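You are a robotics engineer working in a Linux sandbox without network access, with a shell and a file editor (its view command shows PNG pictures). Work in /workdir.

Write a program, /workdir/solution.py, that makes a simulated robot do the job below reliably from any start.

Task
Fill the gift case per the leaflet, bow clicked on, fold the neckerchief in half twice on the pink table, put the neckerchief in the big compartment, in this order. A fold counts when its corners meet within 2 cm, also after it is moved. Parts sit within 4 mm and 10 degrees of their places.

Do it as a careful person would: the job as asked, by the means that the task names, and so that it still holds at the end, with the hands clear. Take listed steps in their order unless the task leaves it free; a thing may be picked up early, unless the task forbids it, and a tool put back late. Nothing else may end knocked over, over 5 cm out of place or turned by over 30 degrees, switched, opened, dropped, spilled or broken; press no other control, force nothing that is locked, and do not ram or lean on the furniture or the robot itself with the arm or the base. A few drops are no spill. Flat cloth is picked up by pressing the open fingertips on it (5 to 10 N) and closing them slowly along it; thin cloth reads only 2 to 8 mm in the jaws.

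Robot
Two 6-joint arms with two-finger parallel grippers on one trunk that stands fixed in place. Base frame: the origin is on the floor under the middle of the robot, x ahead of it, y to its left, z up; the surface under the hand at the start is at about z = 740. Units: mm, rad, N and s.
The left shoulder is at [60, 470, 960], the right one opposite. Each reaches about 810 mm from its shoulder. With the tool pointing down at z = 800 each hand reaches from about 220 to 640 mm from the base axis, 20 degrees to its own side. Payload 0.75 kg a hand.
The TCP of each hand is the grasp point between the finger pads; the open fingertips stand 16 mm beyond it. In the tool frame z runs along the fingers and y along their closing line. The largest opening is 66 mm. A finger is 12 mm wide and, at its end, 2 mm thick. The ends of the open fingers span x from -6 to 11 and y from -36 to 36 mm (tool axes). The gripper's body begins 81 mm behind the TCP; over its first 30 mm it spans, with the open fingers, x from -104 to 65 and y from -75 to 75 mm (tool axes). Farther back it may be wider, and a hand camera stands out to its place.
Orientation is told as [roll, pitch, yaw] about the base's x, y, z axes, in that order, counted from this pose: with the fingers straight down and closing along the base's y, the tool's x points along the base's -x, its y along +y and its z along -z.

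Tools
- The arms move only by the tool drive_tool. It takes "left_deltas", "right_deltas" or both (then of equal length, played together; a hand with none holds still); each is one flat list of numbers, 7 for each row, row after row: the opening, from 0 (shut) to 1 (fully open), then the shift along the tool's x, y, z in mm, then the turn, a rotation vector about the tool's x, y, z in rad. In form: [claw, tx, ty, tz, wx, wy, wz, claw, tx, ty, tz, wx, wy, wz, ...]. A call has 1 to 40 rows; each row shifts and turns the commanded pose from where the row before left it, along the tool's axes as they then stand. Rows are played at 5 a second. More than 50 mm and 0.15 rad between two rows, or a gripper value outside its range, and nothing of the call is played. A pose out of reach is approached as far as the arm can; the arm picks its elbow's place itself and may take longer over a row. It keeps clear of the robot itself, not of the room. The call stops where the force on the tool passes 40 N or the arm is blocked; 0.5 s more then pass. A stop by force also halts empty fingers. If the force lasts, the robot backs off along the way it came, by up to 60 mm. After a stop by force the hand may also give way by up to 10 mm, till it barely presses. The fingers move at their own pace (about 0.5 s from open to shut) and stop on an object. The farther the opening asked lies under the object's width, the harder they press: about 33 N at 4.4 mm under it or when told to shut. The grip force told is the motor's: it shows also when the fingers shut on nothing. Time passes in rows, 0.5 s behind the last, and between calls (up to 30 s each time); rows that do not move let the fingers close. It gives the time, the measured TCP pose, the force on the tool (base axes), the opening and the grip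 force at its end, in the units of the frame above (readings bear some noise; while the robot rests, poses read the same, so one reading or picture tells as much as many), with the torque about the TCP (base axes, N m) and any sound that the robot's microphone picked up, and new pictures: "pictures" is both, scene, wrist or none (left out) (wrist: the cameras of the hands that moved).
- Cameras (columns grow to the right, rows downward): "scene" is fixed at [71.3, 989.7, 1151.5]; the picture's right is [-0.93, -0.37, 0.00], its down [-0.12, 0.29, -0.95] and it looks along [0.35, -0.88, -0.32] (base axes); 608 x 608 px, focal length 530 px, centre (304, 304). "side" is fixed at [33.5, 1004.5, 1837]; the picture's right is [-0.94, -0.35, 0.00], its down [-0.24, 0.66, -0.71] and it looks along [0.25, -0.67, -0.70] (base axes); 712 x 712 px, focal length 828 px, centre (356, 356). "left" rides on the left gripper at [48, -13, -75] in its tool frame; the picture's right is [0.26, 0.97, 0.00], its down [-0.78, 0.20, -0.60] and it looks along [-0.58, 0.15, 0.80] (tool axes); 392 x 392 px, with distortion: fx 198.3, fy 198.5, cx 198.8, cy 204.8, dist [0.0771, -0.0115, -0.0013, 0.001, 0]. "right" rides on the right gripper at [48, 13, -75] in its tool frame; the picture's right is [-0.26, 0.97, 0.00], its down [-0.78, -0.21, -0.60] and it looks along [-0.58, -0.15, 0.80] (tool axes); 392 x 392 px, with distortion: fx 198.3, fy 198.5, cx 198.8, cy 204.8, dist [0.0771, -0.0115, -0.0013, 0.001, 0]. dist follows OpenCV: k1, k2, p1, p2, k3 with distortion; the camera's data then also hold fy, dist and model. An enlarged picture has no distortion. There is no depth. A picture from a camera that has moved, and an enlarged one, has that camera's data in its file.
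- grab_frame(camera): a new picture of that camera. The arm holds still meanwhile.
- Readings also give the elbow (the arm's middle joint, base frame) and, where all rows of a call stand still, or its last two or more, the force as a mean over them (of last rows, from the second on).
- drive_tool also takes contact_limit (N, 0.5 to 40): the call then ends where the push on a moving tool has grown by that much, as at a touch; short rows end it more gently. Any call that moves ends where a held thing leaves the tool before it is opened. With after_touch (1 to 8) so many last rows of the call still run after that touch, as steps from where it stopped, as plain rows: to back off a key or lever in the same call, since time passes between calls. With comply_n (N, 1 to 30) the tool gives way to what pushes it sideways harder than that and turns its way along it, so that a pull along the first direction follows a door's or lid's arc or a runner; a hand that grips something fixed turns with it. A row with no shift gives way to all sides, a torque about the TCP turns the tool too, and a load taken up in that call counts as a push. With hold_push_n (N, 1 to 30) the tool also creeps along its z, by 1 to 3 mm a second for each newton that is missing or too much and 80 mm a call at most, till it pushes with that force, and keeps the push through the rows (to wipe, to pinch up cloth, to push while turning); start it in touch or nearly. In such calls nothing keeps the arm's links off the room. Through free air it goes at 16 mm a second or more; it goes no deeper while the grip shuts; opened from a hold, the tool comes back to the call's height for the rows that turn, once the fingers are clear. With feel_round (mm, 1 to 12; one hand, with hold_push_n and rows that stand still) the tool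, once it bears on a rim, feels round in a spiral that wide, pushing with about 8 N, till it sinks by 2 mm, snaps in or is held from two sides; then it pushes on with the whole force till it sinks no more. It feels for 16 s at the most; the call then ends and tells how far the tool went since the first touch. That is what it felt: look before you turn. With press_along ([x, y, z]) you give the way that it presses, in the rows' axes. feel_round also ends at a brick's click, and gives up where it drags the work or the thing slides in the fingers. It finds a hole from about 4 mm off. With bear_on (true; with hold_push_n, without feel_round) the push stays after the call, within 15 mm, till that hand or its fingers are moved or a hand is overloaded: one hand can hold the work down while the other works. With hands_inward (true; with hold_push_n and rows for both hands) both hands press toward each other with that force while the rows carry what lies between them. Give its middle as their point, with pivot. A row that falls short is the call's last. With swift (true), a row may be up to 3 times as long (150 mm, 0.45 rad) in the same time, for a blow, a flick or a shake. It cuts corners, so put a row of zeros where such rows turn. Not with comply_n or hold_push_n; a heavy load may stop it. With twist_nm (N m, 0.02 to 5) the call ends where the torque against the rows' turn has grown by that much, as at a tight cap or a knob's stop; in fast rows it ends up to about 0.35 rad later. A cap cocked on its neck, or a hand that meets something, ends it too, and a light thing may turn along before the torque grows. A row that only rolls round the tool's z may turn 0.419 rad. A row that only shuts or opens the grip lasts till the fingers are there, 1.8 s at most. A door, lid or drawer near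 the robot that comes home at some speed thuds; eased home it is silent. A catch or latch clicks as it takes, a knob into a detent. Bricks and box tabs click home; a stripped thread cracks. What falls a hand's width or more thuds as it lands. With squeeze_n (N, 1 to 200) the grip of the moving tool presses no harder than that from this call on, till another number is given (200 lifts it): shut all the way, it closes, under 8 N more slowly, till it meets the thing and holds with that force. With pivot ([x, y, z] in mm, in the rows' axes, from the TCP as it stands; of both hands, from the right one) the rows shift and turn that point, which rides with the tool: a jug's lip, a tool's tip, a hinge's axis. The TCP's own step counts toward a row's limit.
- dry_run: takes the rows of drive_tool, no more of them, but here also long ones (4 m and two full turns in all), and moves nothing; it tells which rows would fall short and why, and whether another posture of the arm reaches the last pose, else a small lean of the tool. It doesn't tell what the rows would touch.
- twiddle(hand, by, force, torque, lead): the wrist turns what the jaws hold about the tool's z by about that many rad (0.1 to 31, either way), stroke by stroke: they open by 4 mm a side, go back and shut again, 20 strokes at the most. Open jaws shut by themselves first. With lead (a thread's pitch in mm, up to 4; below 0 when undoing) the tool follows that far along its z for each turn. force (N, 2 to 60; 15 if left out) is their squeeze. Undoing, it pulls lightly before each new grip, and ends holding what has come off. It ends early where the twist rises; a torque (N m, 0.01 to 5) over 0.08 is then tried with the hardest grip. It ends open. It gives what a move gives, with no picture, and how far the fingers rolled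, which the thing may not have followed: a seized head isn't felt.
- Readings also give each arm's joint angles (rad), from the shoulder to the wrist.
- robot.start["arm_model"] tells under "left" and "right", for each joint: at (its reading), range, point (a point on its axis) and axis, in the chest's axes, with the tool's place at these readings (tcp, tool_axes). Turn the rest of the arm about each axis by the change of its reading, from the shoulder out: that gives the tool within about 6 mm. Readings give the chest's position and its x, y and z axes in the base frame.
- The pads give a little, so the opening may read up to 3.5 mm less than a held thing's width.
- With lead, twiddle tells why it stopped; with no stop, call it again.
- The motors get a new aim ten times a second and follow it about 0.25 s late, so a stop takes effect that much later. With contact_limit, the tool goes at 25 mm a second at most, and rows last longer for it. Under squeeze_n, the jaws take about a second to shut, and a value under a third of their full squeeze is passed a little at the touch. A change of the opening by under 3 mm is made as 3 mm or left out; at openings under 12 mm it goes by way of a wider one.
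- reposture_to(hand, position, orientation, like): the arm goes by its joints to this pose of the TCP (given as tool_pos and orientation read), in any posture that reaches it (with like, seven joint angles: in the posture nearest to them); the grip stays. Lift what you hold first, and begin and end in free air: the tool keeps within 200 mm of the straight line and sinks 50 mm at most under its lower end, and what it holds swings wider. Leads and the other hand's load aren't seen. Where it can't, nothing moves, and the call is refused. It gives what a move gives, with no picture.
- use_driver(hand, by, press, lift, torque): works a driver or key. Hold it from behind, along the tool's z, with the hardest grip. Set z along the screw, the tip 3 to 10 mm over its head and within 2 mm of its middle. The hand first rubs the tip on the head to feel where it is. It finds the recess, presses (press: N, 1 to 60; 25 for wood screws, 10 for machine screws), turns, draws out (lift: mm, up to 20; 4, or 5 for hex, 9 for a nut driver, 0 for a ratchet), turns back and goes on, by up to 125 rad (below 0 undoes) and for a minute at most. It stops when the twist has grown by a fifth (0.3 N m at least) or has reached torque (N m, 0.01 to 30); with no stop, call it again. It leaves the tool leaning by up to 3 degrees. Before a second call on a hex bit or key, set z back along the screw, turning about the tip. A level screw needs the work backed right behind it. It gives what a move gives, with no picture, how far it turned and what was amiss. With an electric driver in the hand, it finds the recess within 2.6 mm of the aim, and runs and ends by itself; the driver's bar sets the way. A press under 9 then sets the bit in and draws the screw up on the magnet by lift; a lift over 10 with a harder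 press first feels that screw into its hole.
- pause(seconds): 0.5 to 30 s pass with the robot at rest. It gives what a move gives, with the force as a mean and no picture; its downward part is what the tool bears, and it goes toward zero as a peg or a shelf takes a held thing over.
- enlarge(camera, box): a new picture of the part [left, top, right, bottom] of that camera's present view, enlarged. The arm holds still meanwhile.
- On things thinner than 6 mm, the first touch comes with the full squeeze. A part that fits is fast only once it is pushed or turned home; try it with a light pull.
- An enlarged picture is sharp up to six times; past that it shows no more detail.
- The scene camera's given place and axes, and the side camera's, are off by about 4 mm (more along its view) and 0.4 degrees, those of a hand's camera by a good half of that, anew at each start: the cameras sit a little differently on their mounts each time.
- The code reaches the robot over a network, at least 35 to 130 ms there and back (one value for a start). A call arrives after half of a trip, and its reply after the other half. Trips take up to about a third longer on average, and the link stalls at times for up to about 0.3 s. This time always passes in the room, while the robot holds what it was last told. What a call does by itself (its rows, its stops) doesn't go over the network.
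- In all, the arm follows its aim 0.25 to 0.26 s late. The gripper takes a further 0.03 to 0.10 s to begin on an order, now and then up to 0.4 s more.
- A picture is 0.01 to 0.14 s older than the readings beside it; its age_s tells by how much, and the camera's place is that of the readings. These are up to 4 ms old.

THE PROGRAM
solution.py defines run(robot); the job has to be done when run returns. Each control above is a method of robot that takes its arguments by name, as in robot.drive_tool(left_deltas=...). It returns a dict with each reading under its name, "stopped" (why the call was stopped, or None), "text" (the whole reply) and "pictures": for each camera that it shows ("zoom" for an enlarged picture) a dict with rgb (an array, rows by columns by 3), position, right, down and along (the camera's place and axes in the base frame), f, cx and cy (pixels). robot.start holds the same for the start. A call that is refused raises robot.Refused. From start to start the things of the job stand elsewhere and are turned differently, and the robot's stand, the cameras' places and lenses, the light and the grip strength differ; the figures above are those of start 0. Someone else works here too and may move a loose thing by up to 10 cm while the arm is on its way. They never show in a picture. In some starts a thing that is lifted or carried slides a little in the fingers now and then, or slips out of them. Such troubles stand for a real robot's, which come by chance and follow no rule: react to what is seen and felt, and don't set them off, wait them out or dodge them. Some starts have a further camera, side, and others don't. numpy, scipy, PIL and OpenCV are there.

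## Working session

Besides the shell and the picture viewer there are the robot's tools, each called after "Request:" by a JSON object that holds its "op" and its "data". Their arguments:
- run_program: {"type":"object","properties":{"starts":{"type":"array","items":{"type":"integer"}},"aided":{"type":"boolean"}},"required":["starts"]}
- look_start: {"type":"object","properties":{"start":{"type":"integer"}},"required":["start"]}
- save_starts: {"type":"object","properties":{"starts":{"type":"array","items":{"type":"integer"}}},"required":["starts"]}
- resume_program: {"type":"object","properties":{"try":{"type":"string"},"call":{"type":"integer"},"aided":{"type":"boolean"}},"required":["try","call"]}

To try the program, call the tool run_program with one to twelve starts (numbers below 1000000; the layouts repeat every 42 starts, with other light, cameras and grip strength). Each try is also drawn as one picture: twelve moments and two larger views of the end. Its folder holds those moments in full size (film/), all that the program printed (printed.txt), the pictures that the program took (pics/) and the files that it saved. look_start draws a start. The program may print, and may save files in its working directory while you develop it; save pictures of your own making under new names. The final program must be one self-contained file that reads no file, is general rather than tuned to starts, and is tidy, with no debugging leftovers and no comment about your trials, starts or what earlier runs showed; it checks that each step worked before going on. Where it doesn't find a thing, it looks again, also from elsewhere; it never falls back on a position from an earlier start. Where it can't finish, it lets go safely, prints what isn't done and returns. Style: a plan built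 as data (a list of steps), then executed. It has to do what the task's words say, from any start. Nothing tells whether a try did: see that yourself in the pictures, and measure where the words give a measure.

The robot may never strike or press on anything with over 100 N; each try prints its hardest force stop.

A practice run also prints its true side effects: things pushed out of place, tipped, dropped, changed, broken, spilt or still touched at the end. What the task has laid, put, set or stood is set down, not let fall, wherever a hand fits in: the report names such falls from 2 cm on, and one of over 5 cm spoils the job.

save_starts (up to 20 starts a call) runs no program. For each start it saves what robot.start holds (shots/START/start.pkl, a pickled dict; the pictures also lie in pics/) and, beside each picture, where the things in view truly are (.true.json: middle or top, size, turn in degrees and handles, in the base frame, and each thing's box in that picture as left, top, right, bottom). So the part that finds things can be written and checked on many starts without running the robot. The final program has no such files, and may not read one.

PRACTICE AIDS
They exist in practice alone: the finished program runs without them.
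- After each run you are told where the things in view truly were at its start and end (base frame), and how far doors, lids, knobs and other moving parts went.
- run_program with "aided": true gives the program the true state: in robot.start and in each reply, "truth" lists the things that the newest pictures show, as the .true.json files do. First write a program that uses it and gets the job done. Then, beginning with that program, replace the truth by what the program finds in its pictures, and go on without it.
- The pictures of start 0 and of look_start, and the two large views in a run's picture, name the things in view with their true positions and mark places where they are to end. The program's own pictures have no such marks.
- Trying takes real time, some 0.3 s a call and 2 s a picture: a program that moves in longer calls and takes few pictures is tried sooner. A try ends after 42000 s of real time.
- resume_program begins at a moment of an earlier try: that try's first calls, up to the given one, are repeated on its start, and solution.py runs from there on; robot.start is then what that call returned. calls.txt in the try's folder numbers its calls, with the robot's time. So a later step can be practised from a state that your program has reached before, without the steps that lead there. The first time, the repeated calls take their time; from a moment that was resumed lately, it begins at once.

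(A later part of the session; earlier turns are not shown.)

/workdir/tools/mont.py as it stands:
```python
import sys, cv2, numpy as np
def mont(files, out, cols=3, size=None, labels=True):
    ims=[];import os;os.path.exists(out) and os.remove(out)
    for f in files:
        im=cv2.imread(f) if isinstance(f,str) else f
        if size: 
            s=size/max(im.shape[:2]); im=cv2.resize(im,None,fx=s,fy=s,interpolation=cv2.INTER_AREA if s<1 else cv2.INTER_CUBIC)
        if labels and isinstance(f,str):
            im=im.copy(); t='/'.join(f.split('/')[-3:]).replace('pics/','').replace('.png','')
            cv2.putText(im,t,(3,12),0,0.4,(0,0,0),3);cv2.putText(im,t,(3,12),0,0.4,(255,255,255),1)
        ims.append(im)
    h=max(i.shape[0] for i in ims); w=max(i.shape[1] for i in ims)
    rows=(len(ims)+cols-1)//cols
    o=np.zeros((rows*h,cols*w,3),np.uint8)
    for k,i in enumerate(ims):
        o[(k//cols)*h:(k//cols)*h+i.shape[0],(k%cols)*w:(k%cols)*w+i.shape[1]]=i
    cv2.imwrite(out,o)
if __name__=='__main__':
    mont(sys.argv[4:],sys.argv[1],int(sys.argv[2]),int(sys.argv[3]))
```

```bash
cd /workdir && cat src/s5_arm.py src/s6_world.py src/s7_routes.py; awk '$2>=391 && $2<=405' runs/156_start174/calls.txt
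```

```text
# ---------------------------------------------------------------------------------------------
# Moving an arm
# ---------------------------------------------------------------------------------------------

class Arm:
    """Drives one soft arm: each joint is aimed past its goal by its sag and its friction."""
    SAG = np.array([0, -0.0025, -0.0015, -0.024, -0.005, 0])
    PLAY = np.array([0.0018, 0.0023, 0.001, 0.0024, 0.003, 0.0025])
    PLAY_PER_LOAD = np.array([0, 0.0015, 0.0013, 0, 0.004, 0])
    GIVE = 0.0028  # rad for each N m

    def __init__(self, robot, belief, side):
        self.robot, self.side, self.sign, self.tool = robot, side, np.sign(SHOULDERS[side][1]), Tool(belief, side)
        self.hand = Node(belief, self.tool, np.eye(4), np.zeros(6), name=side + " hand")
        self.grip, self.bias, self.held, self.heard = FULL_OPENING, np.zeros(6), None, ""
        self.read(robot.start)
        self.command, self.in_step = self.tool.joints, False

    def read(self, reply):
        if self.hand.shape is None or abs(reply[self.side + "_opening"] - self.tool.opening) > 0.05:
            self.hand.shape = fingers(reply[self.side + "_opening"])
        self.tool.read(reply)
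        self.force = np.array(reply[self.side + "_ft_force"])  # DEV
        self.squeeze = reply[self.side + "_finger_force"]
        self.heard += str(reply.get("heard", ""))

    def pose(self):
        return self.tool.pose()

    def shapes(self):
        frames = self.tool.frames()
        return [(shape, frames[link]) for link, shape in [*ARM_SHAPES.items(), (5, self.hand.shape)]]

    def tip(self):
        return apply(self.pose(), FINGERTIP)

    def leeway(self, pose):
        """How far the joints are from their limits at that pose."""
        joints = self.tool.readings_at(pose)
        return min((joints - JOINT_MIN).min(), (JOINT_MAX - joints).min())

    def reaches(self, pose):
        return self.leeway(pose) > 0.03

    def allowed(self, joints):
        """The nearest command that the robot takes: within the joints' ranges, and clear of its stand."""
        joints = np.clip(joints, JOINT_MIN - 0.1 * (JOINT_MIN > 0), JOINT_MAX)
        pose = link_frames(self.side, joints)[-1]
        lack = 22.5 - STAND.distances(apply(pose, RAIL)).min()
        return joints_for(self.side, frame((lack, 0, 0)) @ pose) if lack > 0 else joints

    def friction(self, joints):
        """The middle and half the width of the band of commands in which the joints stay there."""
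        load = gravity_torques(link_frames(self.side, joints))
        return joints + self.bias + self.SAG * load, self.PLAY + self.PLAY_PER_LOAD * abs(load)

    def aims(self, path):
        """Commands that first take up the play and then lead the joints along the path."""
        middle, play = self.friction(self.tool.joints)
        lead, last, aims = np.clip((self.command - middle) / play, -1, 1), self.tool.joints, []
        for joints in path:
            lead = np.clip(lead + (joints - last) / 0.001, -1, 1)
            if not aims:
                aims.append(middle + 0.8 * lead * play)
            middle, play = self.friction(joints)
            aims.append(middle + lead * play)
            last = joints
        return [self.allowed(aim) for aim in aims]

    def follow(self, path, grips=None, learn=0.0, **options):
        drive({self: path}, {self: grips}, learn, **options)

    def move(self, pose, step=8.0, learn=0.0, **options):
        """Goes in a straight line, by step mm a row."""
        self.follow([self.tool.readings_at(p) for p in line(self.pose(), pose, step)], learn=learn, **options)

    def settle(self, pose, tolerance=1.2, point=FINGERTIP, height=4.5):
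        """Lines the point of the tool up over its goal.  It sinks with each try, to keep the play on one side."""
        for attempt in range(5):
            goal = within_reach(self, raised(pose, height * (1 - attempt / 4)))
            self.move(goal, learn=0.5 if attempt else 0.75)
            miss = apply(self.pose(), point) - apply(goal, point)
            if norm(miss * (1, 1, 0.5)) < tolerance * (1 + attempt / 5):
                break
        note("settle", attempt, miss, turn_of(self.pose() @ inv(goal)) * 1e3)  # DEV

    def bent(self, joints, force):
        """The joint readings to aim at so that the hand, held at these, pushes with the force."""
        frames = link_frames(self.side, joints)
        axes, origins = joint_axes(frames)
        return joints + self.GIVE * np.cross(axes, frames[-1][:3, 3] - origins) @ force / 1000

    def push(self, force, path=None, grips=None):
        """Pushes on what the hand touches with the given force, and keeps that up along the poses of a path."""
        if path is None:
            self.follow([self.bent(self.tool.joints, share * force) for share in (0.4, 0.7, 1, 1)])
        else:
            self.follow([self.bent(self.tool.readings_at(pose), force) for pose in path], grips)

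    def set_grip(self, opening, **options):
        self.grip = opening
        self.read(self.robot.drive_tool(**{self.side + "_deltas": [opening / FULL_OPENING] + [0] * 6}, **options))

    def resync(self):
        """Makes the robot's commanded pose equal to ours again; in free air only."""
        command = np.clip(self.friction(self.tool.joints)[0], JOINT_MIN, JOINT_MAX)
        pose = link_frames(self.side, command)[-1]
        angles = Rotation.from_matrix((pose @ TOOL_DOWN)[:3, :3]).as_euler("xyz")
        with contextlib.suppress(self.robot.Refused):
            self.read(self.robot.reposture_to(hand=self.side, position=pose[:3, 3].tolist(), orientation=angles.tolist()))
            self.command, self.in_step = command, True


def drive(paths, grips, learn=0.0, **options):
    """Plays equally long paths of joint readings on one or both arms, with an opening for each step if given.

    learn is how much of the final miss goes into the arms' bias.
    """
    rows = {arm: [] for arm in paths}
    for k, aims in enumerate(zip(*[arm.aims(path) for arm, path in paths.items()])):
        legs = [[link_frames(arm.side, joints)[-1] for joints in (arm.command, aim)] for arm, aim in zip(paths, aims)]
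        count = max(len(line(*leg, 48, 0.145)) for leg in legs)
        for arm, aim, (start, end) in zip(paths, aims, legs):
            arm.command = aim
            if k and grips.get(arm) is not None:
                arm.grip = grips[arm][k - 1]
            shift, turn = (inv(start) @ end)[:3, 3] / count, turn_of(inv(start) @ end) / count
            rows[arm] += [[arm.grip / FULL_OPENING, *apply(frame(turn=-turn * i), shift), *turn] for i in range(count)]
    play(rows, **options)
    for arm, path in paths.items():
        arm.bias = np.clip(arm.bias + learn * (path[-1] - arm.tool.joints), -0.025, 0.025)


def play(rows, **options):
    """Sends equally many rows of drive_tool to one or both arms."""
    robot, count = next((arm.robot, len(own)) for arm, own in rows.items())
    for first in range(0, count, 40):
        deltas = {arm.side + "_deltas": np.ravel(own[first:first + 40]).tolist() for arm, own in rows.items()}
        reply = robot.drive_tool(**deltas, **options)
        for arm in rows:
            arm.grip = deltas[arm.side + "_deltas"][-7] * FULL_OPENING
            arm.read(reply)
        record(reply)  # DEV
        for arm in rows:
            if arm.side + " hand out of reach" in reply["text"]:
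                arm.command, arm.in_step = arm.friction(arm.tool.joints)[0], False
        short = max(map(float, re.findall(r"short by ([\d.]+) mm", reply["text"])), default=0)
        if reply["stopped"] or "now the measured one" in reply["text"] or short > 12:
            for arm in rows:
                arm.command, arm.in_step = arm.tool.joints, False
            raise (Slipped if "left the tool" in reply["text"] else Trouble)("the arm was stopped")


# ---------------------------------------------------------------------------------------------
# The workplace as the robot knows it
# ---------------------------------------------------------------------------------------------

def surface_points(shape, spacing):
    """Points along all edges of a shape."""
    starts, ends = shape.points[shape.edges[:, 0]], shape.points[shape.edges[:, 1]]
    points = np.vstack([np.linspace(a, b, int(norm(b - a) / spacing) + 2) for a, b in zip(starts, ends)])
    return points[np.unique((points / (spacing / 2)).round(), axis=0, return_index=True)[1]]


ARM_POINTS = {link: surface_points(ARM_SHAPES[link], 18) for link in (3, 5)}
FINGER_POINTS = surface_points(fingers(20), 9)


def hand_at(tip, yaw, lean=0.0, towards=None):
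    """A tool pose by its fingertips' place; with lean they point out along the heading towards."""
    towards = yaw if towards is None else towards
    return frame(tip, (0, 0, towards)) @ frame(turn=(0, -lean, 0)) @ yawed(yaw - towards) @ TOOL_DOWN @ frame(-FINGERTIP)


class World:
    def __init__(self, robot):
        self.robot, self.belief, self.dice = robot, Belief(), np.random.default_rng(0)
        self.arms = {side: Arm(robot, self.belief, side) for side in SHOULDERS}
        self.cameras, self.balances, self.first_views = {}, {}, {}
        self.case, self.cloth, self.racks, self.parts, self.things, self.dragged = None, None, [], [], [], []
        for name, picture in robot.start["pictures"].items():
            self.add_camera(name, picture)
        self.fixed_cameras = [name for name in self.cameras if name not in self.arms]

    def add_camera(self, name, picture):
        axes = Rotation.from_matrix(np.array([picture[key] for key in ("right", "down", "along")]).T)
        pose = frame(picture["position"], axes.as_rotvec())
        if name in self.arms:
            tool = self.arms[name].tool
            camera = Node(self.belief, tool, inv(tool.pose()) @ pose, (2.5, 2, 3.5, 0.004, 0.004, 0.004), name=name)
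        else:
            camera = Node(self.belief, None, pose, (6, 6, 6, 0.006, 0.006, 0.006), name=name)
        view = View(picture, camera)
        pixels = view.project(block(np.arange(230, 700, 10), np.arange(-450, 450, 10), [TABLE_Z]))
        colours = sample(view.rgb, pixels[view.shows(pixels)][None])[0]
        pink = (abs(tint(colours) - COLOURS["table"][0]) < (0.13, 0.18, 0.6)).all(1)
        self.cameras[name] = camera
        self.balances[name] = TABLE_RGB / np.median(colours[pink], 0) if pink.sum() > 50 else np.ones(3)
        self.first_views[name] = View(picture, camera, self.balances[name], self.arm_shapes())

    def other(self, arm):
        return next(other for other in self.arms.values() if other is not arm)

    def add(self, name, shape):
        return Node(self.belief, None, np.eye(4), np.zeros(6), shape, name)

    def forget(self, node):
        self.things = [thing for thing in self.things if thing is not node]

    def scene(self, without=None):
        """The things on the table and the furniture, as (shape, pose)."""
        return [(TABLE, np.eye(4)), (STAND, np.eye(4))] + [(node.shape, node.pose()) for node in self.things
                                                           if node is not without]

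    def arm_shapes(self):
        return [entry for arm in self.arms.values() for entry in arm.shapes()]

    def develop(self, name, picture):
        """A view in which the known things have their usual brightness."""
        view = View(picture, self.cameras[name], self.balances[name], self.arm_shapes())
        pixels = view.grid(24)
        colours, tints = cast(view, self.scene() + view.arms, pixels)[3], sample(view.tints, pixels[None])[0]
        excess = [0.0] * 10
        for colour, weight in (("table", 4), ("cream", 2), ("rack", 1), ("wood", 1), ("purple", 1)):
            misses = tints[colours == colour] - COLOURS[colour][0]
            excess += list(misses[norm(misses[:, :2], axis=1) < 0.12, 2]) * weight
        return View(picture, view.camera, self.balances[name] * np.exp(-1.1 * np.median(excess)), view.arms)

    def picture(self, name, points=None):
        """A new view from a camera, enlarged round the given points; None if it can't show them."""
        camera, whole = self.cameras[name], self.first_views[name]
        if points is None:
            return self.develop(name, self.robot.grab_frame(camera=name)["pictures"][name])
        pixels = whole.project(apply(whole.pose @ inv(camera.pose()), points))
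        if not whole.shows(pixels).any():
            return None
        pixels = np.clip(pixels, 0, whole.size)
        width = int(np.clip(np.ptp(pixels, axis=0).max() * 1.1 + 16, whole.size[0] / 6, whole.size.min()))
        corner = np.clip((pixels.min(0) + pixels.max(0) - width) / 2, 0, whole.size - width).astype(int)
        reply = self.robot.enlarge(camera=name, box=[*corner.tolist(), *(corner + width).tolist()])
        return self.develop(name, reply["pictures"]["zoom"])

    def pictures(self, arm, points=None):
        views = [self.picture(name, points) for name in self.fixed_cameras + [arm.side]]
        return [view for view in views if view]

    def fit(self, views, node, need=0.5):
        return fit(views, node, self.scene(node), self.dice, need)

    def choose(self, node, views, guesses, enough=np.inf):
        """Keeps the best confirmed of the guesses (bonus, pose or None for the present one, spread)."""
        before = best = (UNSEEN + 0.08, self.belief.mean, self.belief.cov, node.parent, node.anchor)
        for bonus, pose, spread in guesses:
            self.belief.mean, self.belief.cov = before[1].copy(), before[2].copy()
            node.parent, node.anchor = before[3:]
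            if pose is None:
                node.loosen(spread)
            else:
                node.put(None, pose, spread)
            share = self.fit(views, node, 0)
            note("candidate", node.name, node.pose()[:3, 3], bonus, share)  # DEV
            if share > UNSEEN and bonus + share > best[0]:
                best = (bonus + share, self.belief.mean, self.belief.cov, node.parent, node.anchor)
            if best[0] > enough:
                break
        _, self.belief.mean, self.belief.cov, node.parent, node.anchor = best
        return best is not before

    def identify(self, node, views, candidates, spread):
        """Puts the node at one of the candidates (score, pose), if the views confirm it."""
        least = max([0.04] + [0.5 * score for score, _ in candidates])
        guesses = [(0.5 * score - 0.05, pose, spread) for score, pose in candidates if score > least]
        found = self.choose(node, views, guesses)
        if found and node not in self.things:
            self.things.append(node)
        return found

    def track(self, node, views, spread, scales=(1, 4, 4, 12)):
        """Measures a node again that has likely moved by the spread, but maybe by much more."""
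        return self.choose(node, views, [(-0.03 * np.log(scale), None, np.multiply(spread, scale))
                                         for scale in scales], 0.7)


# ---------------------------------------------------------------------------------------------
# Finding a way
# ---------------------------------------------------------------------------------------------

class Room:
    """What one arm has to keep clear of."""

    def __init__(self, world, arm, ignore=(), alone=False):
        self.arm = arm
        solids = [(shape, np.eye(4)) for shape in (TABLE, STAND) if shape not in ignore]
        solids += [(node.shape, node.pose()) for node in world.things if node not in ignore and node is not arm.held]
        if not alone:
            solids += world.other(arm).shapes()
        self.solids = [(shape, inv(pose)) for shape, pose in solids]

    def gap(self, points, enough=30.0):
        gap = enough
        for shape, inverse in self.solids:
            local = apply(inverse, points)
            local = local[((local > shape.low - gap) & (local < shape.high + gap)).all(1)]
            if len(local):
                gap = min(gap, shape.distances(local).min())
        return gap

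    def arm_gap(self, pose):
        return self.gap(arm_points(self.arm, pose))


def arm_points(arm, pose):
    """Points on the forearm and on the hand's body."""
    frames = link_frames(arm.side, joints_for(arm.side, pose))
    return np.vstack([apply(frames[link], points) for link, points in ARM_POINTS.items()])


def finger_points(opening):
    return FINGER_POINTS + np.sign(FINGER_POINTS) * (0, opening / 2 - 10, 0)


def distance(arm, pose):
    return norm((pose[:3, 3] - SHOULDERS[arm.side])[:2])


def within_reach(arm, pose):
    """The pose, shifted level towards or away from the shoulder as little as it takes."""
    outwards = unit((pose[:3, 3] - LINKS[5, 2] * pose[:3, 2] - SHOULDERS[arm.side]) * (1, 1, 0))
    for shift in sorted(range(-400, 200, 5), key=abs):
        if arm.reaches(frame(outwards * shift) @ pose):
            return frame(outwards * shift) @ pose
    raise Trouble("out of reach")


def route(arm, goal, load, height, tuck):
    """Poses that lift the load to the height, swing it over, tucked in by so many mm, and lower it."""
    def lifted(pose):
        return raised(pose, max(0, TABLE_Z + height - apply(pose, load)[:, 2].min()))

    start = arm.pose()
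    ends = [within_reach(arm, lifted(pose)) for pose in (start, goal)]
    first, last = (joints_for(arm.side, pose) for pose in ends)
    count = int(max(norm(ends[1][:3, 3] - ends[0][:3, 3]) / 35, abs(last - first).max() / 0.13, tuck / 12)) + 1
    swing = []
    for share in np.arange(1, count) / count:
        pose = link_frames(arm.side, first + (last - first) * share)[-1]
        inwards = unit((SHOULDERS[arm.side] - pose[:3, 3]) * (1, 1, 0))
        swing.append(within_reach(arm, lifted(frame(inwards * tuck * np.sin(np.pi * share)) @ pose)))
    return line(start, ends[0], 22) + swing + ends[1:] + line(ends[1], goal, 18)


def travel(world, arm, goal):
    """Takes the hand to the goal, over and round whatever is in the way."""
    room, load = Room(world, arm), finger_points(max(arm.grip, arm.tool.opening))
    if arm.held:
        load = np.r_[load, apply(arm.held.local(), surface_points(arm.held.shape, 12))]

    def clearance(pose):
        return min(room.gap(apply(pose, load)), room.arm_gap(pose))

    wanted, routes = min(14, clearance(arm.pose()) - 1, clearance(goal) - 1), []
    lowest = 0 if norm((goal - arm.pose())[:2, 3]) < 20 else 62
    for tuck, height in itertools.product((0, 70, 140), (lowest, 90, 118, 170)):
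        poses = route(arm, goal, load, height, tuck)
        routes.append((min(map(clearance, poses)), poses))
        if routes[-1][0] >= wanted:
            break
    gap, poses = max(routes, key=lambda entry: entry[0])
    if gap < min(wanted, 3) - 2:
        raise Trouble("no free way for the arm")
    arm.follow([arm.tool.readings_at(pose) for pose in poses])


def park(world, arm):
    rest = hand_at(SHOULDERS[arm.side] * (1, 1.25, 1) + (250, 0, 0), 0)
    if norm(arm.pose()[:3, 3] - rest[:3, 3]) > 60:
        travel(world, arm, rest)


def make_way(world, arm):
    if not world.other(arm).held:
        park(world, world.other(arm))
307 392.3 s drive_tool
308 392.4 s enlarge
309 392.5 s enlarge
310 392.7 s enlarge
311 393.9 s drive_tool
312 395.0 s drive_tool
313 400.4 s drive_tool
314 400.5 s enlarge
315 400.8 s enlarge
316 401.0 s enlarge
317 402.8 s drive_tool
318 404.2 s drive_tool
319 404.3 s enlarge
320 404.5 s enlarge
321 404.6 s enlarge
```

```bash
cd /workdir && ls runs/156_start174/pics | grep -E "^3[0-4].*png" | tr '\n' ' '; cat tools/off.py; cat src/s4_vision.py
```

```text
300_zoom.png 306_zoom.png 307_zoom.png 308_zoom.png 315_zoom.png 316_zoom.png 317_zoom.png 323_zoom.png 324_zoom.png 325_zoom.png 327_scene.png 328_side.png 329_left.png 331_zoom.png 332_zoom.png 333_zoom.png 340_zoom.png 341_zoom.png 342_zoom.png 347_zoom.png 348_zoom.png 349_zoom.png # offline: exec(open('tools/off.py').read()); world, extra = load('runs/.../cp_x.pkl')
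import glob, sys, types, pickle
src = ''.join(open(f).read() for f in sorted(glob.glob('src/s*.py')) + ['src/dev.py'])
exec(src)
def load(f):
    known = constants()
    class U(pickle.Unpickler):
        def persistent_load(self, k): return known.get(k)
        def find_class(self, m, n): return globals()[n] if m.startswith('<') else super().find_class(m, n)
    return U(open(f, 'rb')).load()[:2]


# ---------------------------------------------------------------------------------------------
# Pictures
# ---------------------------------------------------------------------------------------------

def sample(image, pixels):
    return cv2.remap(image, pixels.astype(np.float32), None, cv2.INTER_LINEAR, borderMode=cv2.BORDER_REPLICATE)


def tint(rgb):
    logs = np.log((rgb + 20) / np.float32(TABLE_RGB.mean() + 20))
    return np.stack([logs[..., 0] - logs[..., 1], logs[..., 2] - logs[..., 1], logs.mean(-1)], -1)


def likeness(tints, colour):
    mean, spread = np.array(COLOURS[colour], np.float32)
    red, blue, light = ((tints[..., k] - mean[k]) / spread[k] for k in range(3))
    if colour in ("table", "cream"):  # these often lie in shadow
        light = np.maximum(light, 0.55 * light)
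    return np.square(np.square(6 / (6 + red * red + blue * blue + light * light)))


class View:
    """A picture, balanced on the table's colour, with the camera that took it."""
    STRANGE = 0.0002  # the likeness of any pixel to colours that are not listed

    def __init__(self, picture, camera, balance=1.0, arms=()):
        self.camera, self.pose, self.arms = camera, camera.pose(), list(arms)
        self.rgb = cv2.GaussianBlur((np.asarray(picture["rgb"]) * balance).astype(np.float32), (0, 0), 0.7)
        self.size = np.array(self.rgb.shape[1::-1])
        self.focal = np.array([picture["f"], picture.get("fy", picture["f"])])
        self.centre = np.array([picture["cx"], picture["cy"]]) - 0.5
        self.distortion = np.array(picture.get("dist", np.zeros(5)), float)
        self.tints, self.masks = tint(self.rgb), {}

    def keep(self):
        """Unties a hand camera's view from the arm, so that it stays of use when that moves on."""
        self.camera = copy.copy(self.camera)
        tool = self.camera.parent = copy.copy(self.camera.parent)
        tool.wobble = tool.belief.clone(tool.wobble)
        return self

    def project(self, points):
        local = apply(inv(self.pose), points)
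        x, y = np.moveaxis(local[..., :2] / np.maximum(local[..., 2:], 1e-3), -1, 0)
        k1, k2, p1, p2, _ = self.distortion
        r2 = np.minimum(x * x + y * y, 3)
        gain = 1 + k1 * r2 + k2 * r2 * r2 + np.clip(2 * (p1 * y + p2 * x), -0.1, 0.1)
        return np.stack([x * gain + p2 * r2, y * gain + p1 * r2], -1) * self.focal + self.centre

    def rays(self, pixels):
        flat = (np.asarray(pixels, float) - self.centre) / self.focal
        if self.distortion.any():
            flat = cv2.undistortPoints(flat[:, None], np.eye(3), self.distortion)[:, 0]
        return unit(np.c_[flat, np.ones(len(flat))]) @ self.pose[:3, :3].T

    def shows(self, pixels, margin=0):
        return ((pixels > margin) & (pixels < self.size - 1 - margin)).all(-1)

    def grid(self, count):
        steps = (np.arange(count) + 0.5) / count
        return np.stack(np.meshgrid(steps, steps), -1).reshape(-1, 2) * self.size

    def likeness_to_any(self):
        return sum(likeness(self.tints, colour) for colour in COLOURS)

    def chance(self, pixels, colour, against=""):
        """The chance that these pixels have the colour rather than the other one, or any other."""
        if (colour, against) not in self.masks:
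            own = likeness(self.tints, colour)
            if against:
                total = own + likeness(self.tints, against)
            else:
                total = self.likeness_to_any - sum(likeness(self.tints, name) for name in PALE - {colour} if colour in PALE)
            self.masks[colour, against] = np.uint8(255 * own / (total + self.STRANGE))
        return sample(self.masks[colour, against], pixels) / np.float32(255)


def cast(view, scene, pixels):
    """For each pixel: distance, index in the scene, solid and colour of what should be seen there."""
    rays, eye = view.rays(pixels), view.pose[:3, 3]
    depth, colour = np.full(len(rays), np.inf), np.full(len(rays), "", "U8")
    index, solid = np.full((2, len(rays)), -1)
    for k, (shape, pose) in enumerate(scene):
        near = np.flatnonzero(norm(np.cross(rays, apply(pose, shape.middle) - eye), axis=1) < shape.radius)
        if len(near):
            reach, hit = shape.cast(apply(inv(pose), eye), rays[near] @ pose[:3, :3])
            closer = reach < depth[near]
            near, hit = near[closer], hit[closer]
            depth[near], index[near], solid[near], colour[near] = reach[closer], k, hit, shape.colours[hit]
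    return depth, index, solid, colour


class Outline:
    """Points on the visible outline of a shape, with the colours expected on both sides."""

    def __init__(self, view, shape, pose, others, count=300):
        self.view = view
        eye = view.pose[:3, 3]
        facing = shape.planes[:, :3] @ apply(inv(pose), eye) + shape.planes[:, 3] > 0
        edges = shape.edges[facing[shape.edges[:, 2]] != facing[shape.edges[:, 3]]]
        starts, ends = apply(pose, shape.points[edges[:, 0]]), apply(pose, shape.points[edges[:, 1]])
        lengths = np.r_[0, np.cumsum(norm(ends - starts, axis=1))]
        along = np.interp((np.arange(4000) + 0.5) / 4000 * lengths[-1], lengths, np.arange(len(lengths)))
        edge = along.astype(int)
        points = starts[edge] + (ends - starts)[edge] * (along - edge)[:, None]
        pixels = view.project(points)
        tangents = view.project(points + unit(ends - starts)[edge] * lengths[-1] / 4000) - pixels
        run = np.cumsum(norm(tangents, axis=1) * view.shows(pixels, 5))
        keep = np.flatnonzero(np.diff(run // max(2.5, run[-1] / count), prepend=0))
        self.points, self.pixels, self.normals = points[keep], pixels[keep], unit(tangents[keep] @ [[0, 1], [-1, 0]])
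        self.pairs, self.trust = [], np.zeros(0)
        if len(keep):
            self.keep_visible(edges[edge[keep], 4], [(shape, pose)] + others)

    def keep_visible(self, solids, scene):
        view = self.view
        sides = np.r_[self.pixels - 1.2 * self.normals, self.pixels + 1.2 * self.normals]
        depth, index, solid, colour = (a.reshape(2, -1) for a in cast(view, scene, sides))
        own = (index == 0) & (solid == solids)
        flip = own[1]
        self.normals[flip] *= -1
        depth[:, flip], colour[:, flip] = depth[::-1, flip], colour[::-1, flip]
        distance = norm(self.points - view.pose[:3, 3], axis=1)
        keep = ((own[0] != own[1]) & (colour[0] != colour[1]) & (colour[0] != "")
                & (depth[1] > distance * (1 - 8 / view.focal[0]) - 3))
        self.points, self.pixels, self.normals = self.points[keep], self.pixels[keep], self.normals[keep]
        inner, outer = colour[:, keep]
        self.pairs = [(pair, (inner == pair[0]) & (outer == pair[1])) for pair in sorted(set(zip(inner, outer)))]
        self.trust = np.where(outer == "", 0.3, 1.0)
        self.scale = view.focal[0] / distance[keep]
        self.beyond = 3.0 * self.scale[:, None] * self.normals
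        if len(self):
            self.beyond[cast(view, scene, self.pixels + 1.4 * self.beyond)[3] != outer] = 0

    def __len__(self):
        return len(self.points)

    def telling(self):
        """How much this view can tell about the shape, from 0 to 1."""
        return min(1.0, self.trust.sum() / 50)

    def contrast(self, pixels, gap):
        """How well the colours on both sides of trial places (point, trial, 2) fit, from 0 to 1."""
        fit = np.zeros(pixels.shape[:2])
        for pair, chosen in self.pairs:
            places, step = pixels[chosen], gap * self.normals[chosen, None]
            outside = self.view.chance(places + step, *pair)
            if pair == ("wood", "table"):  # a glint on the rim looks like a strip of the table
                outside = np.maximum(outside, self.view.chance(places + step + self.beyond[chosen, None], *pair))
            fit[chosen] = self.view.chance(places - step, *pair) * (1 - outside)
        return fit

    def match(self, reach):
        """For each point, the offset of the best edge along its normal, and how good that is."""
        steps = np.arange(-reach - 2, reach + 3)
        pixels = self.pixels[:, None] + steps[:, None] * self.normals[:, None]
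        across = (self.normals @ [[0, 1], [-1, 0]])[:, None]
        profile = sum(sample(self.view.rgb, pixels + k * across) for k in (-1, 0, 1)) / 3
        slope = norm(profile[:, 2:] - profile[:, :-2], axis=2) / 2
        before, here, after = slope[:, :-2], slope[:, 1:-1], slope[:, 2:]
        contrast = np.maximum(self.contrast(pixels[:, 2:-2], 2.2), 0.1)
        quality = ((here >= before) & (here > after)) * np.clip(here / 6, 0, 1) * contrast
        offsets = steps[2:-2] + np.clip((before - after) / np.minimum(before - 2 * here + after, -1e-6) / 2, -1, 1)
        best = (quality * here ** 0.3 * np.exp(-0.5 * (offsets / reach) ** 2)).argmax(1)
        rows = np.arange(len(self))
        return offsets[rows, best], quality[rows, best]

    def flows(self):
        """How each point moves in the picture for a motion of the shape: (point, 2, 6)."""
        slopes = np.stack([self.view.project(self.points + 0.01 * axis) - self.pixels for axis in np.eye(3)], -1) * 100
        return np.concatenate([slopes, np.cross(self.points[:, None], slopes)], -1)


def search(outlines, flows, dice):
    """The mix of the flows (for each outline: point, 2, mode), each of unit spread, that fits best."""
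    slopes = [np.einsum("pi,pim->pm", outline.normals, flow) for outline, flow in zip(outlines, flows)]
    weights = unit(np.array([outline.telling() + 1e-6 for outline in outlines])) ** 2
    squares, modes = np.linalg.eigh(sum(slope.T @ slope / len(slope) for slope in slopes))
    modes = modes[:, squares > 1.5][:, -8:]
    count = modes.shape[1]
    mean, root, best = np.zeros(count), np.eye(count) * 1.2, np.zeros((1, count))
    for _ in range(7 if squares[-1] > 4 else 0):
        trials = np.r_[best[:1], mean + dice.standard_normal((300, count)) @ root.T]
        blurs = [norm(slope @ modes @ root) / np.sqrt(len(slope)) for slope in slopes]
        scores = -0.006 * np.square(trials).sum(1)
        for outline, flow, blur, weight in zip(outlines, flows, blurs, weights):
            pixels = outline.pixels[:, None] + (flow @ modes @ trials.T).transpose(0, 2, 1)
            contrast = outline.contrast(pixels, 2.2) + outline.contrast(pixels, max(2.2, 0.5 * blur))
            scores += weight * outline.trust @ contrast / outline.trust.sum()
        best = trials[np.argsort(-scores)[:25]]
        mean, root = best[:8].mean(0), np.linalg.cholesky(np.cov(best.T) * 1.2 + 1e-6 * np.eye(count))
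        if max(blurs) < 1.5:
            break
    return modes @ best[0]


def refine(outlines, flows, now, reach):
    """Moves the outlines onto edges within reach: (mix of the flows, information, share of each that fits)."""
    matches, change = [outline.match(reach) for outline in outlines], now
    for scale in (reach, reach / 2, reach / 3, reach / 3):
        information, pull, shares = np.eye(len(now)), 0.0, []
        for outline, flow, (offsets, quality) in zip(outlines, flows, matches):
            slopes, noise = np.einsum("pi,pim->pm", outline.normals, flow), np.hypot(0.55, 0.25 * outline.scale)
            misses = offsets - slopes @ (change - now)
            confirmed = np.where(quality > 0.25, abs(misses) < 2.5 * noise, 0.5 * (quality > 0.05) * (abs(misses) < noise))
            shares.append(outline.trust @ confirmed / outline.trust.sum())
            weights = quality * outline.trust / (1 + (misses / np.maximum(scale, noise)) ** 2) ** 2
            weights /= noise ** 2 * max(1.0, outline.trust.sum() / 40)
            information = information + slopes.T @ (weights[:, None] * slopes)
            pull = pull + slopes.T @ (weights * (offsets + slopes @ now))
        change = np.linalg.solve(information, pull)
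    return change, information, np.array(shares)


UNSEEN = 0.36  # the share that is credited to an outline which no view shows


def fit(views, node, scene, dice, need):
    """Fits the node's outline to all views at once; gives the share of it that they confirm.

    The belief takes the result over if that is as much as needed.
    """
    belief, share = node.belief, UNSEEN
    prior, certainty = belief.mean, 0.0
    for reach in (0, 6, 3, 2):
        outlines = []
        for view in views:
            view.pose = view.camera.pose()
            others = scene + [entry for entry in view.arms if entry[0] is not node.shape]
            outlines.append(Outline(view, node.shape, node.pose(), others, 400 if reach else 130))
        outlines = [outline for outline in outlines if len(outline) >= 8]
        if not outlines:
            share = 0.0 if reach else UNSEEN
            break
        views = [outline.view for outline in outlines]
        effect = np.vstack([node.motions() - view.camera.motions() for view in views])
        values, vectors = np.linalg.eigh(effect @ belief.cov @ effect.T)
        spreads = np.sqrt(np.maximum(values, 0) + 1e-10)
        effect = vectors.T @ effect / spreads[:, None]
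        gain = belief.cov @ effect.T
        flows = [outline.flows() @ root for outline, root in zip(outlines, np.split(vectors * spreads, len(views)))]
        if reach:
            change, information, shares = refine(outlines, flows, effect @ (belief.mean - prior), reach)
            certainty = gain @ (np.eye(len(change)) - inv(information)) @ gain.T
            weights = [outline.telling() for outline in outlines] * (0.4 + shares)
            share = (weights @ shares + 0.25 * UNSEEN) / (weights.sum() + 0.25)
        else:
            change = search(outlines, flows, dice)
        belief.mean = prior + gain @ change
    else:  # DEV
        [trace(o.view, node, o, s) for o, s in zip(outlines, shares)]  # DEV
    belief.mean, belief.cov = (belief.mean, belief.cov - certainty) if share >= need else (prior, belief.cov)
    for view in views:
        view.pose = view.camera.pose()
    return share


class TableMap:
    """Colours seen over the table, layer by layer, as several views agree on them."""
    CELL = 4.0
    XS, YS = np.arange(150, 950, CELL), np.arange(-850, 850, CELL)

    def __init__(self, views, known=()):
        self.views, self.layers, self.obstacles = views, {}, []
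        for view in views:
            depths = np.minimum(cast(view, view.arms + [(STAND, np.eye(4)), *known], view.grid(100))[0], 1e4)
            heights = view.pose[2, 3] + depths * view.rays(view.grid(100))[:, 2] - TABLE_Z
            self.obstacles.append(cv2.dilate(np.float32(heights.reshape(100, 100)), None))
        self.levels = np.zeros((len(self.XS), len(self.YS)))
        for shape, pose in known:
            spots = apply(inv(pose), self.grid(0))
            self.levels[((spots > shape.low) & (spots < shape.high))[..., :2].all(2)] += LEVELS.get(shape, 0)
        patches = cv2.findContours(cv2.erode(np.uint8(self.layer("table", 1) > 0.3), np.ones((7, 7))),
                                   cv2.RETR_EXTERNAL, cv2.CHAIN_APPROX_SIMPLE)[0]
        patches = [patch for patch in patches if cv2.contourArea(patch) > 300]
        self.top = np.full((len(self.XS), len(self.YS)), not patches, np.uint8)
        if patches:
            cv2.fillConvexPoly(self.top, cv2.convexHull(np.vstack(patches)), 1)
        self.top &= np.any([norm(self.grid(0) - shoulder, axis=2) < 850 for shoulder in SHOULDERS.values()], 0)

    def grid(self, height):
        return np.stack(np.meshgrid(self.XS, self.YS, [TABLE_Z + height], indexing="ij"), -1)[:, :, 0]

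    def layer(self, colour, height):
        if height not in self.layers:
            seen, total, grid = dict.fromkeys(COLOURS, 0), 0.6, self.grid(height)
            for view, obstacles in zip(self.views, self.obstacles):
                at, depth = np.float32(view.project(grid)), norm(grid - view.pose[:3, 3], axis=2)
                sharpness = np.float32(np.minimum(1, 2.5 * view.focal[0] / depth) ** 2)
                weight = view.shows(at) * (sample(obstacles, at / view.size * 100 - 0.5) < height) * sharpness
                seen, total = {name: seen[name] + view.chance(at, name) * weight for name in seen}, total + weight
            seen["rack"] += seen["ply"]  # it is partly hidden by the dividers that stand in it
            self.layers[height] = {name: seen[name] / total for name in seen}
        return self.layers[height][colour]

    def find(self, shape, colours, stance, yaws, count=4, level=0):
        """The likeliest poses of a shape at that level as (score, pose); the stance is its pose over the origin."""
        half = int(shape.radius / self.CELL) + 5
        steps, top = np.arange(-half, half + 1) * self.CELL, apply(stance, shape.points)[:, 2].max()
        slices, found, best = [], [], []
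        heights = (1, 9) if "ply" in colours and top < 14 else [height for height in (1, 14, 30, 54) if height < top]
        for height, colour in itertools.product(heights, colours):
            grid = np.stack(np.meshgrid(steps, steps, [top / 2 if top < 14 else height], indexing="ij"), -1)
            distances = shape.distances(apply(inv(stance), grid.reshape(-1, 3)))
            distance = distances[:, shape.colours == colour].min(1).reshape(len(steps), -1)
            inside, around = distance < 1, (distance > 6) & (distance < 20)
            if inside.any():
                kernel = np.float32(inside / inside.sum() - 0.7 * around / around.sum())
                slices.append((self.layer(colour, level + height), kernel))
        for yaw in yaws:
            spin = cv2.getRotationMatrix2D((half, half), np.degrees(yaw), 1)
            scores = sum(cv2.filter2D(layer, -1, cv2.warpAffine(kernel, spin, kernel.shape),
                                      borderType=cv2.BORDER_CONSTANT) for layer, kernel in slices)
            scores *= self.top * (self.levels == level) / len(slices)
            for _ in range(count):
                i, j = np.unravel_index(scores.argmax(), scores.shape)
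                found.append((scores[i, j], frame((self.XS[i], self.YS[j], TABLE_Z + level), (0, 0, yaw)) @ stance))
                scores[max(i - 6, 0):i + 7, max(j - 6, 0):j + 7] = -1
        for score, pose in sorted(found, key=lambda entry: -entry[0]):
            if all(norm(pose[:3, 3] - other[:3, 3]) > 25 or pose[:3, 2] @ other[:3, 2] < 0.3 for _, other in best):
                best.append((score, pose))
        return best[:count]
```

```bash
cd /workdir && python3 tools/mont.py tmp/m.png 3 400 runs/156_start174/pics/{306,307,308,315,316,317,323,324,325}_zoom.png
```

```text
(no output)
```

View /workdir/tmp/m.png

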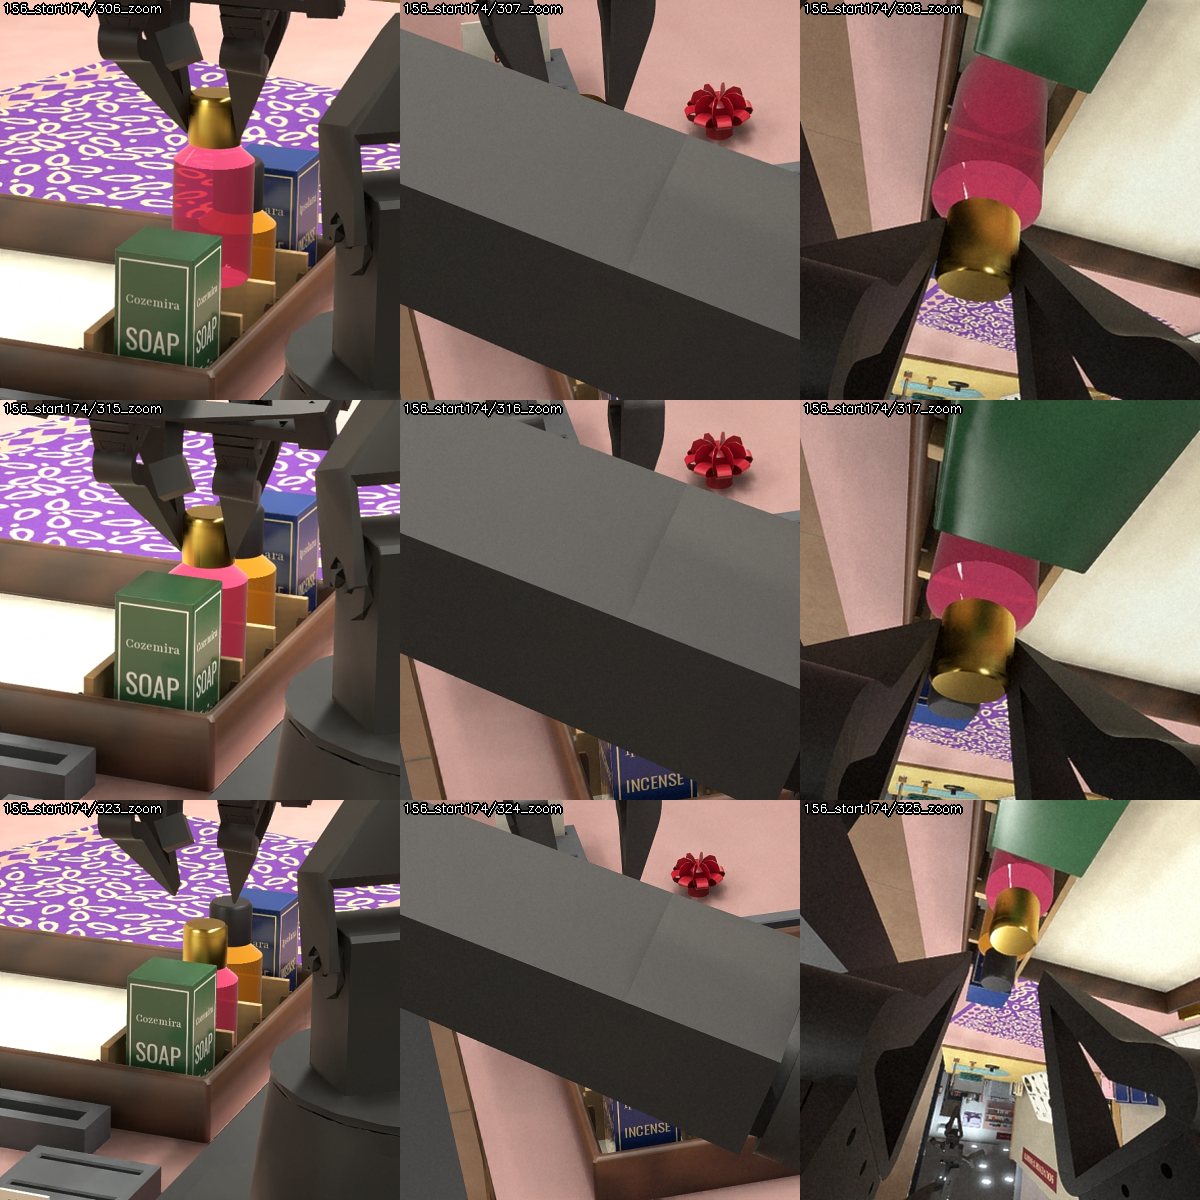

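```bash
cd /workdir && python3 tools/mont.py tmp/m.png 3 450 runs/156_start174/pics/{340,341,342,347,348,349}_zoom.png
```

```text
(no output)
```

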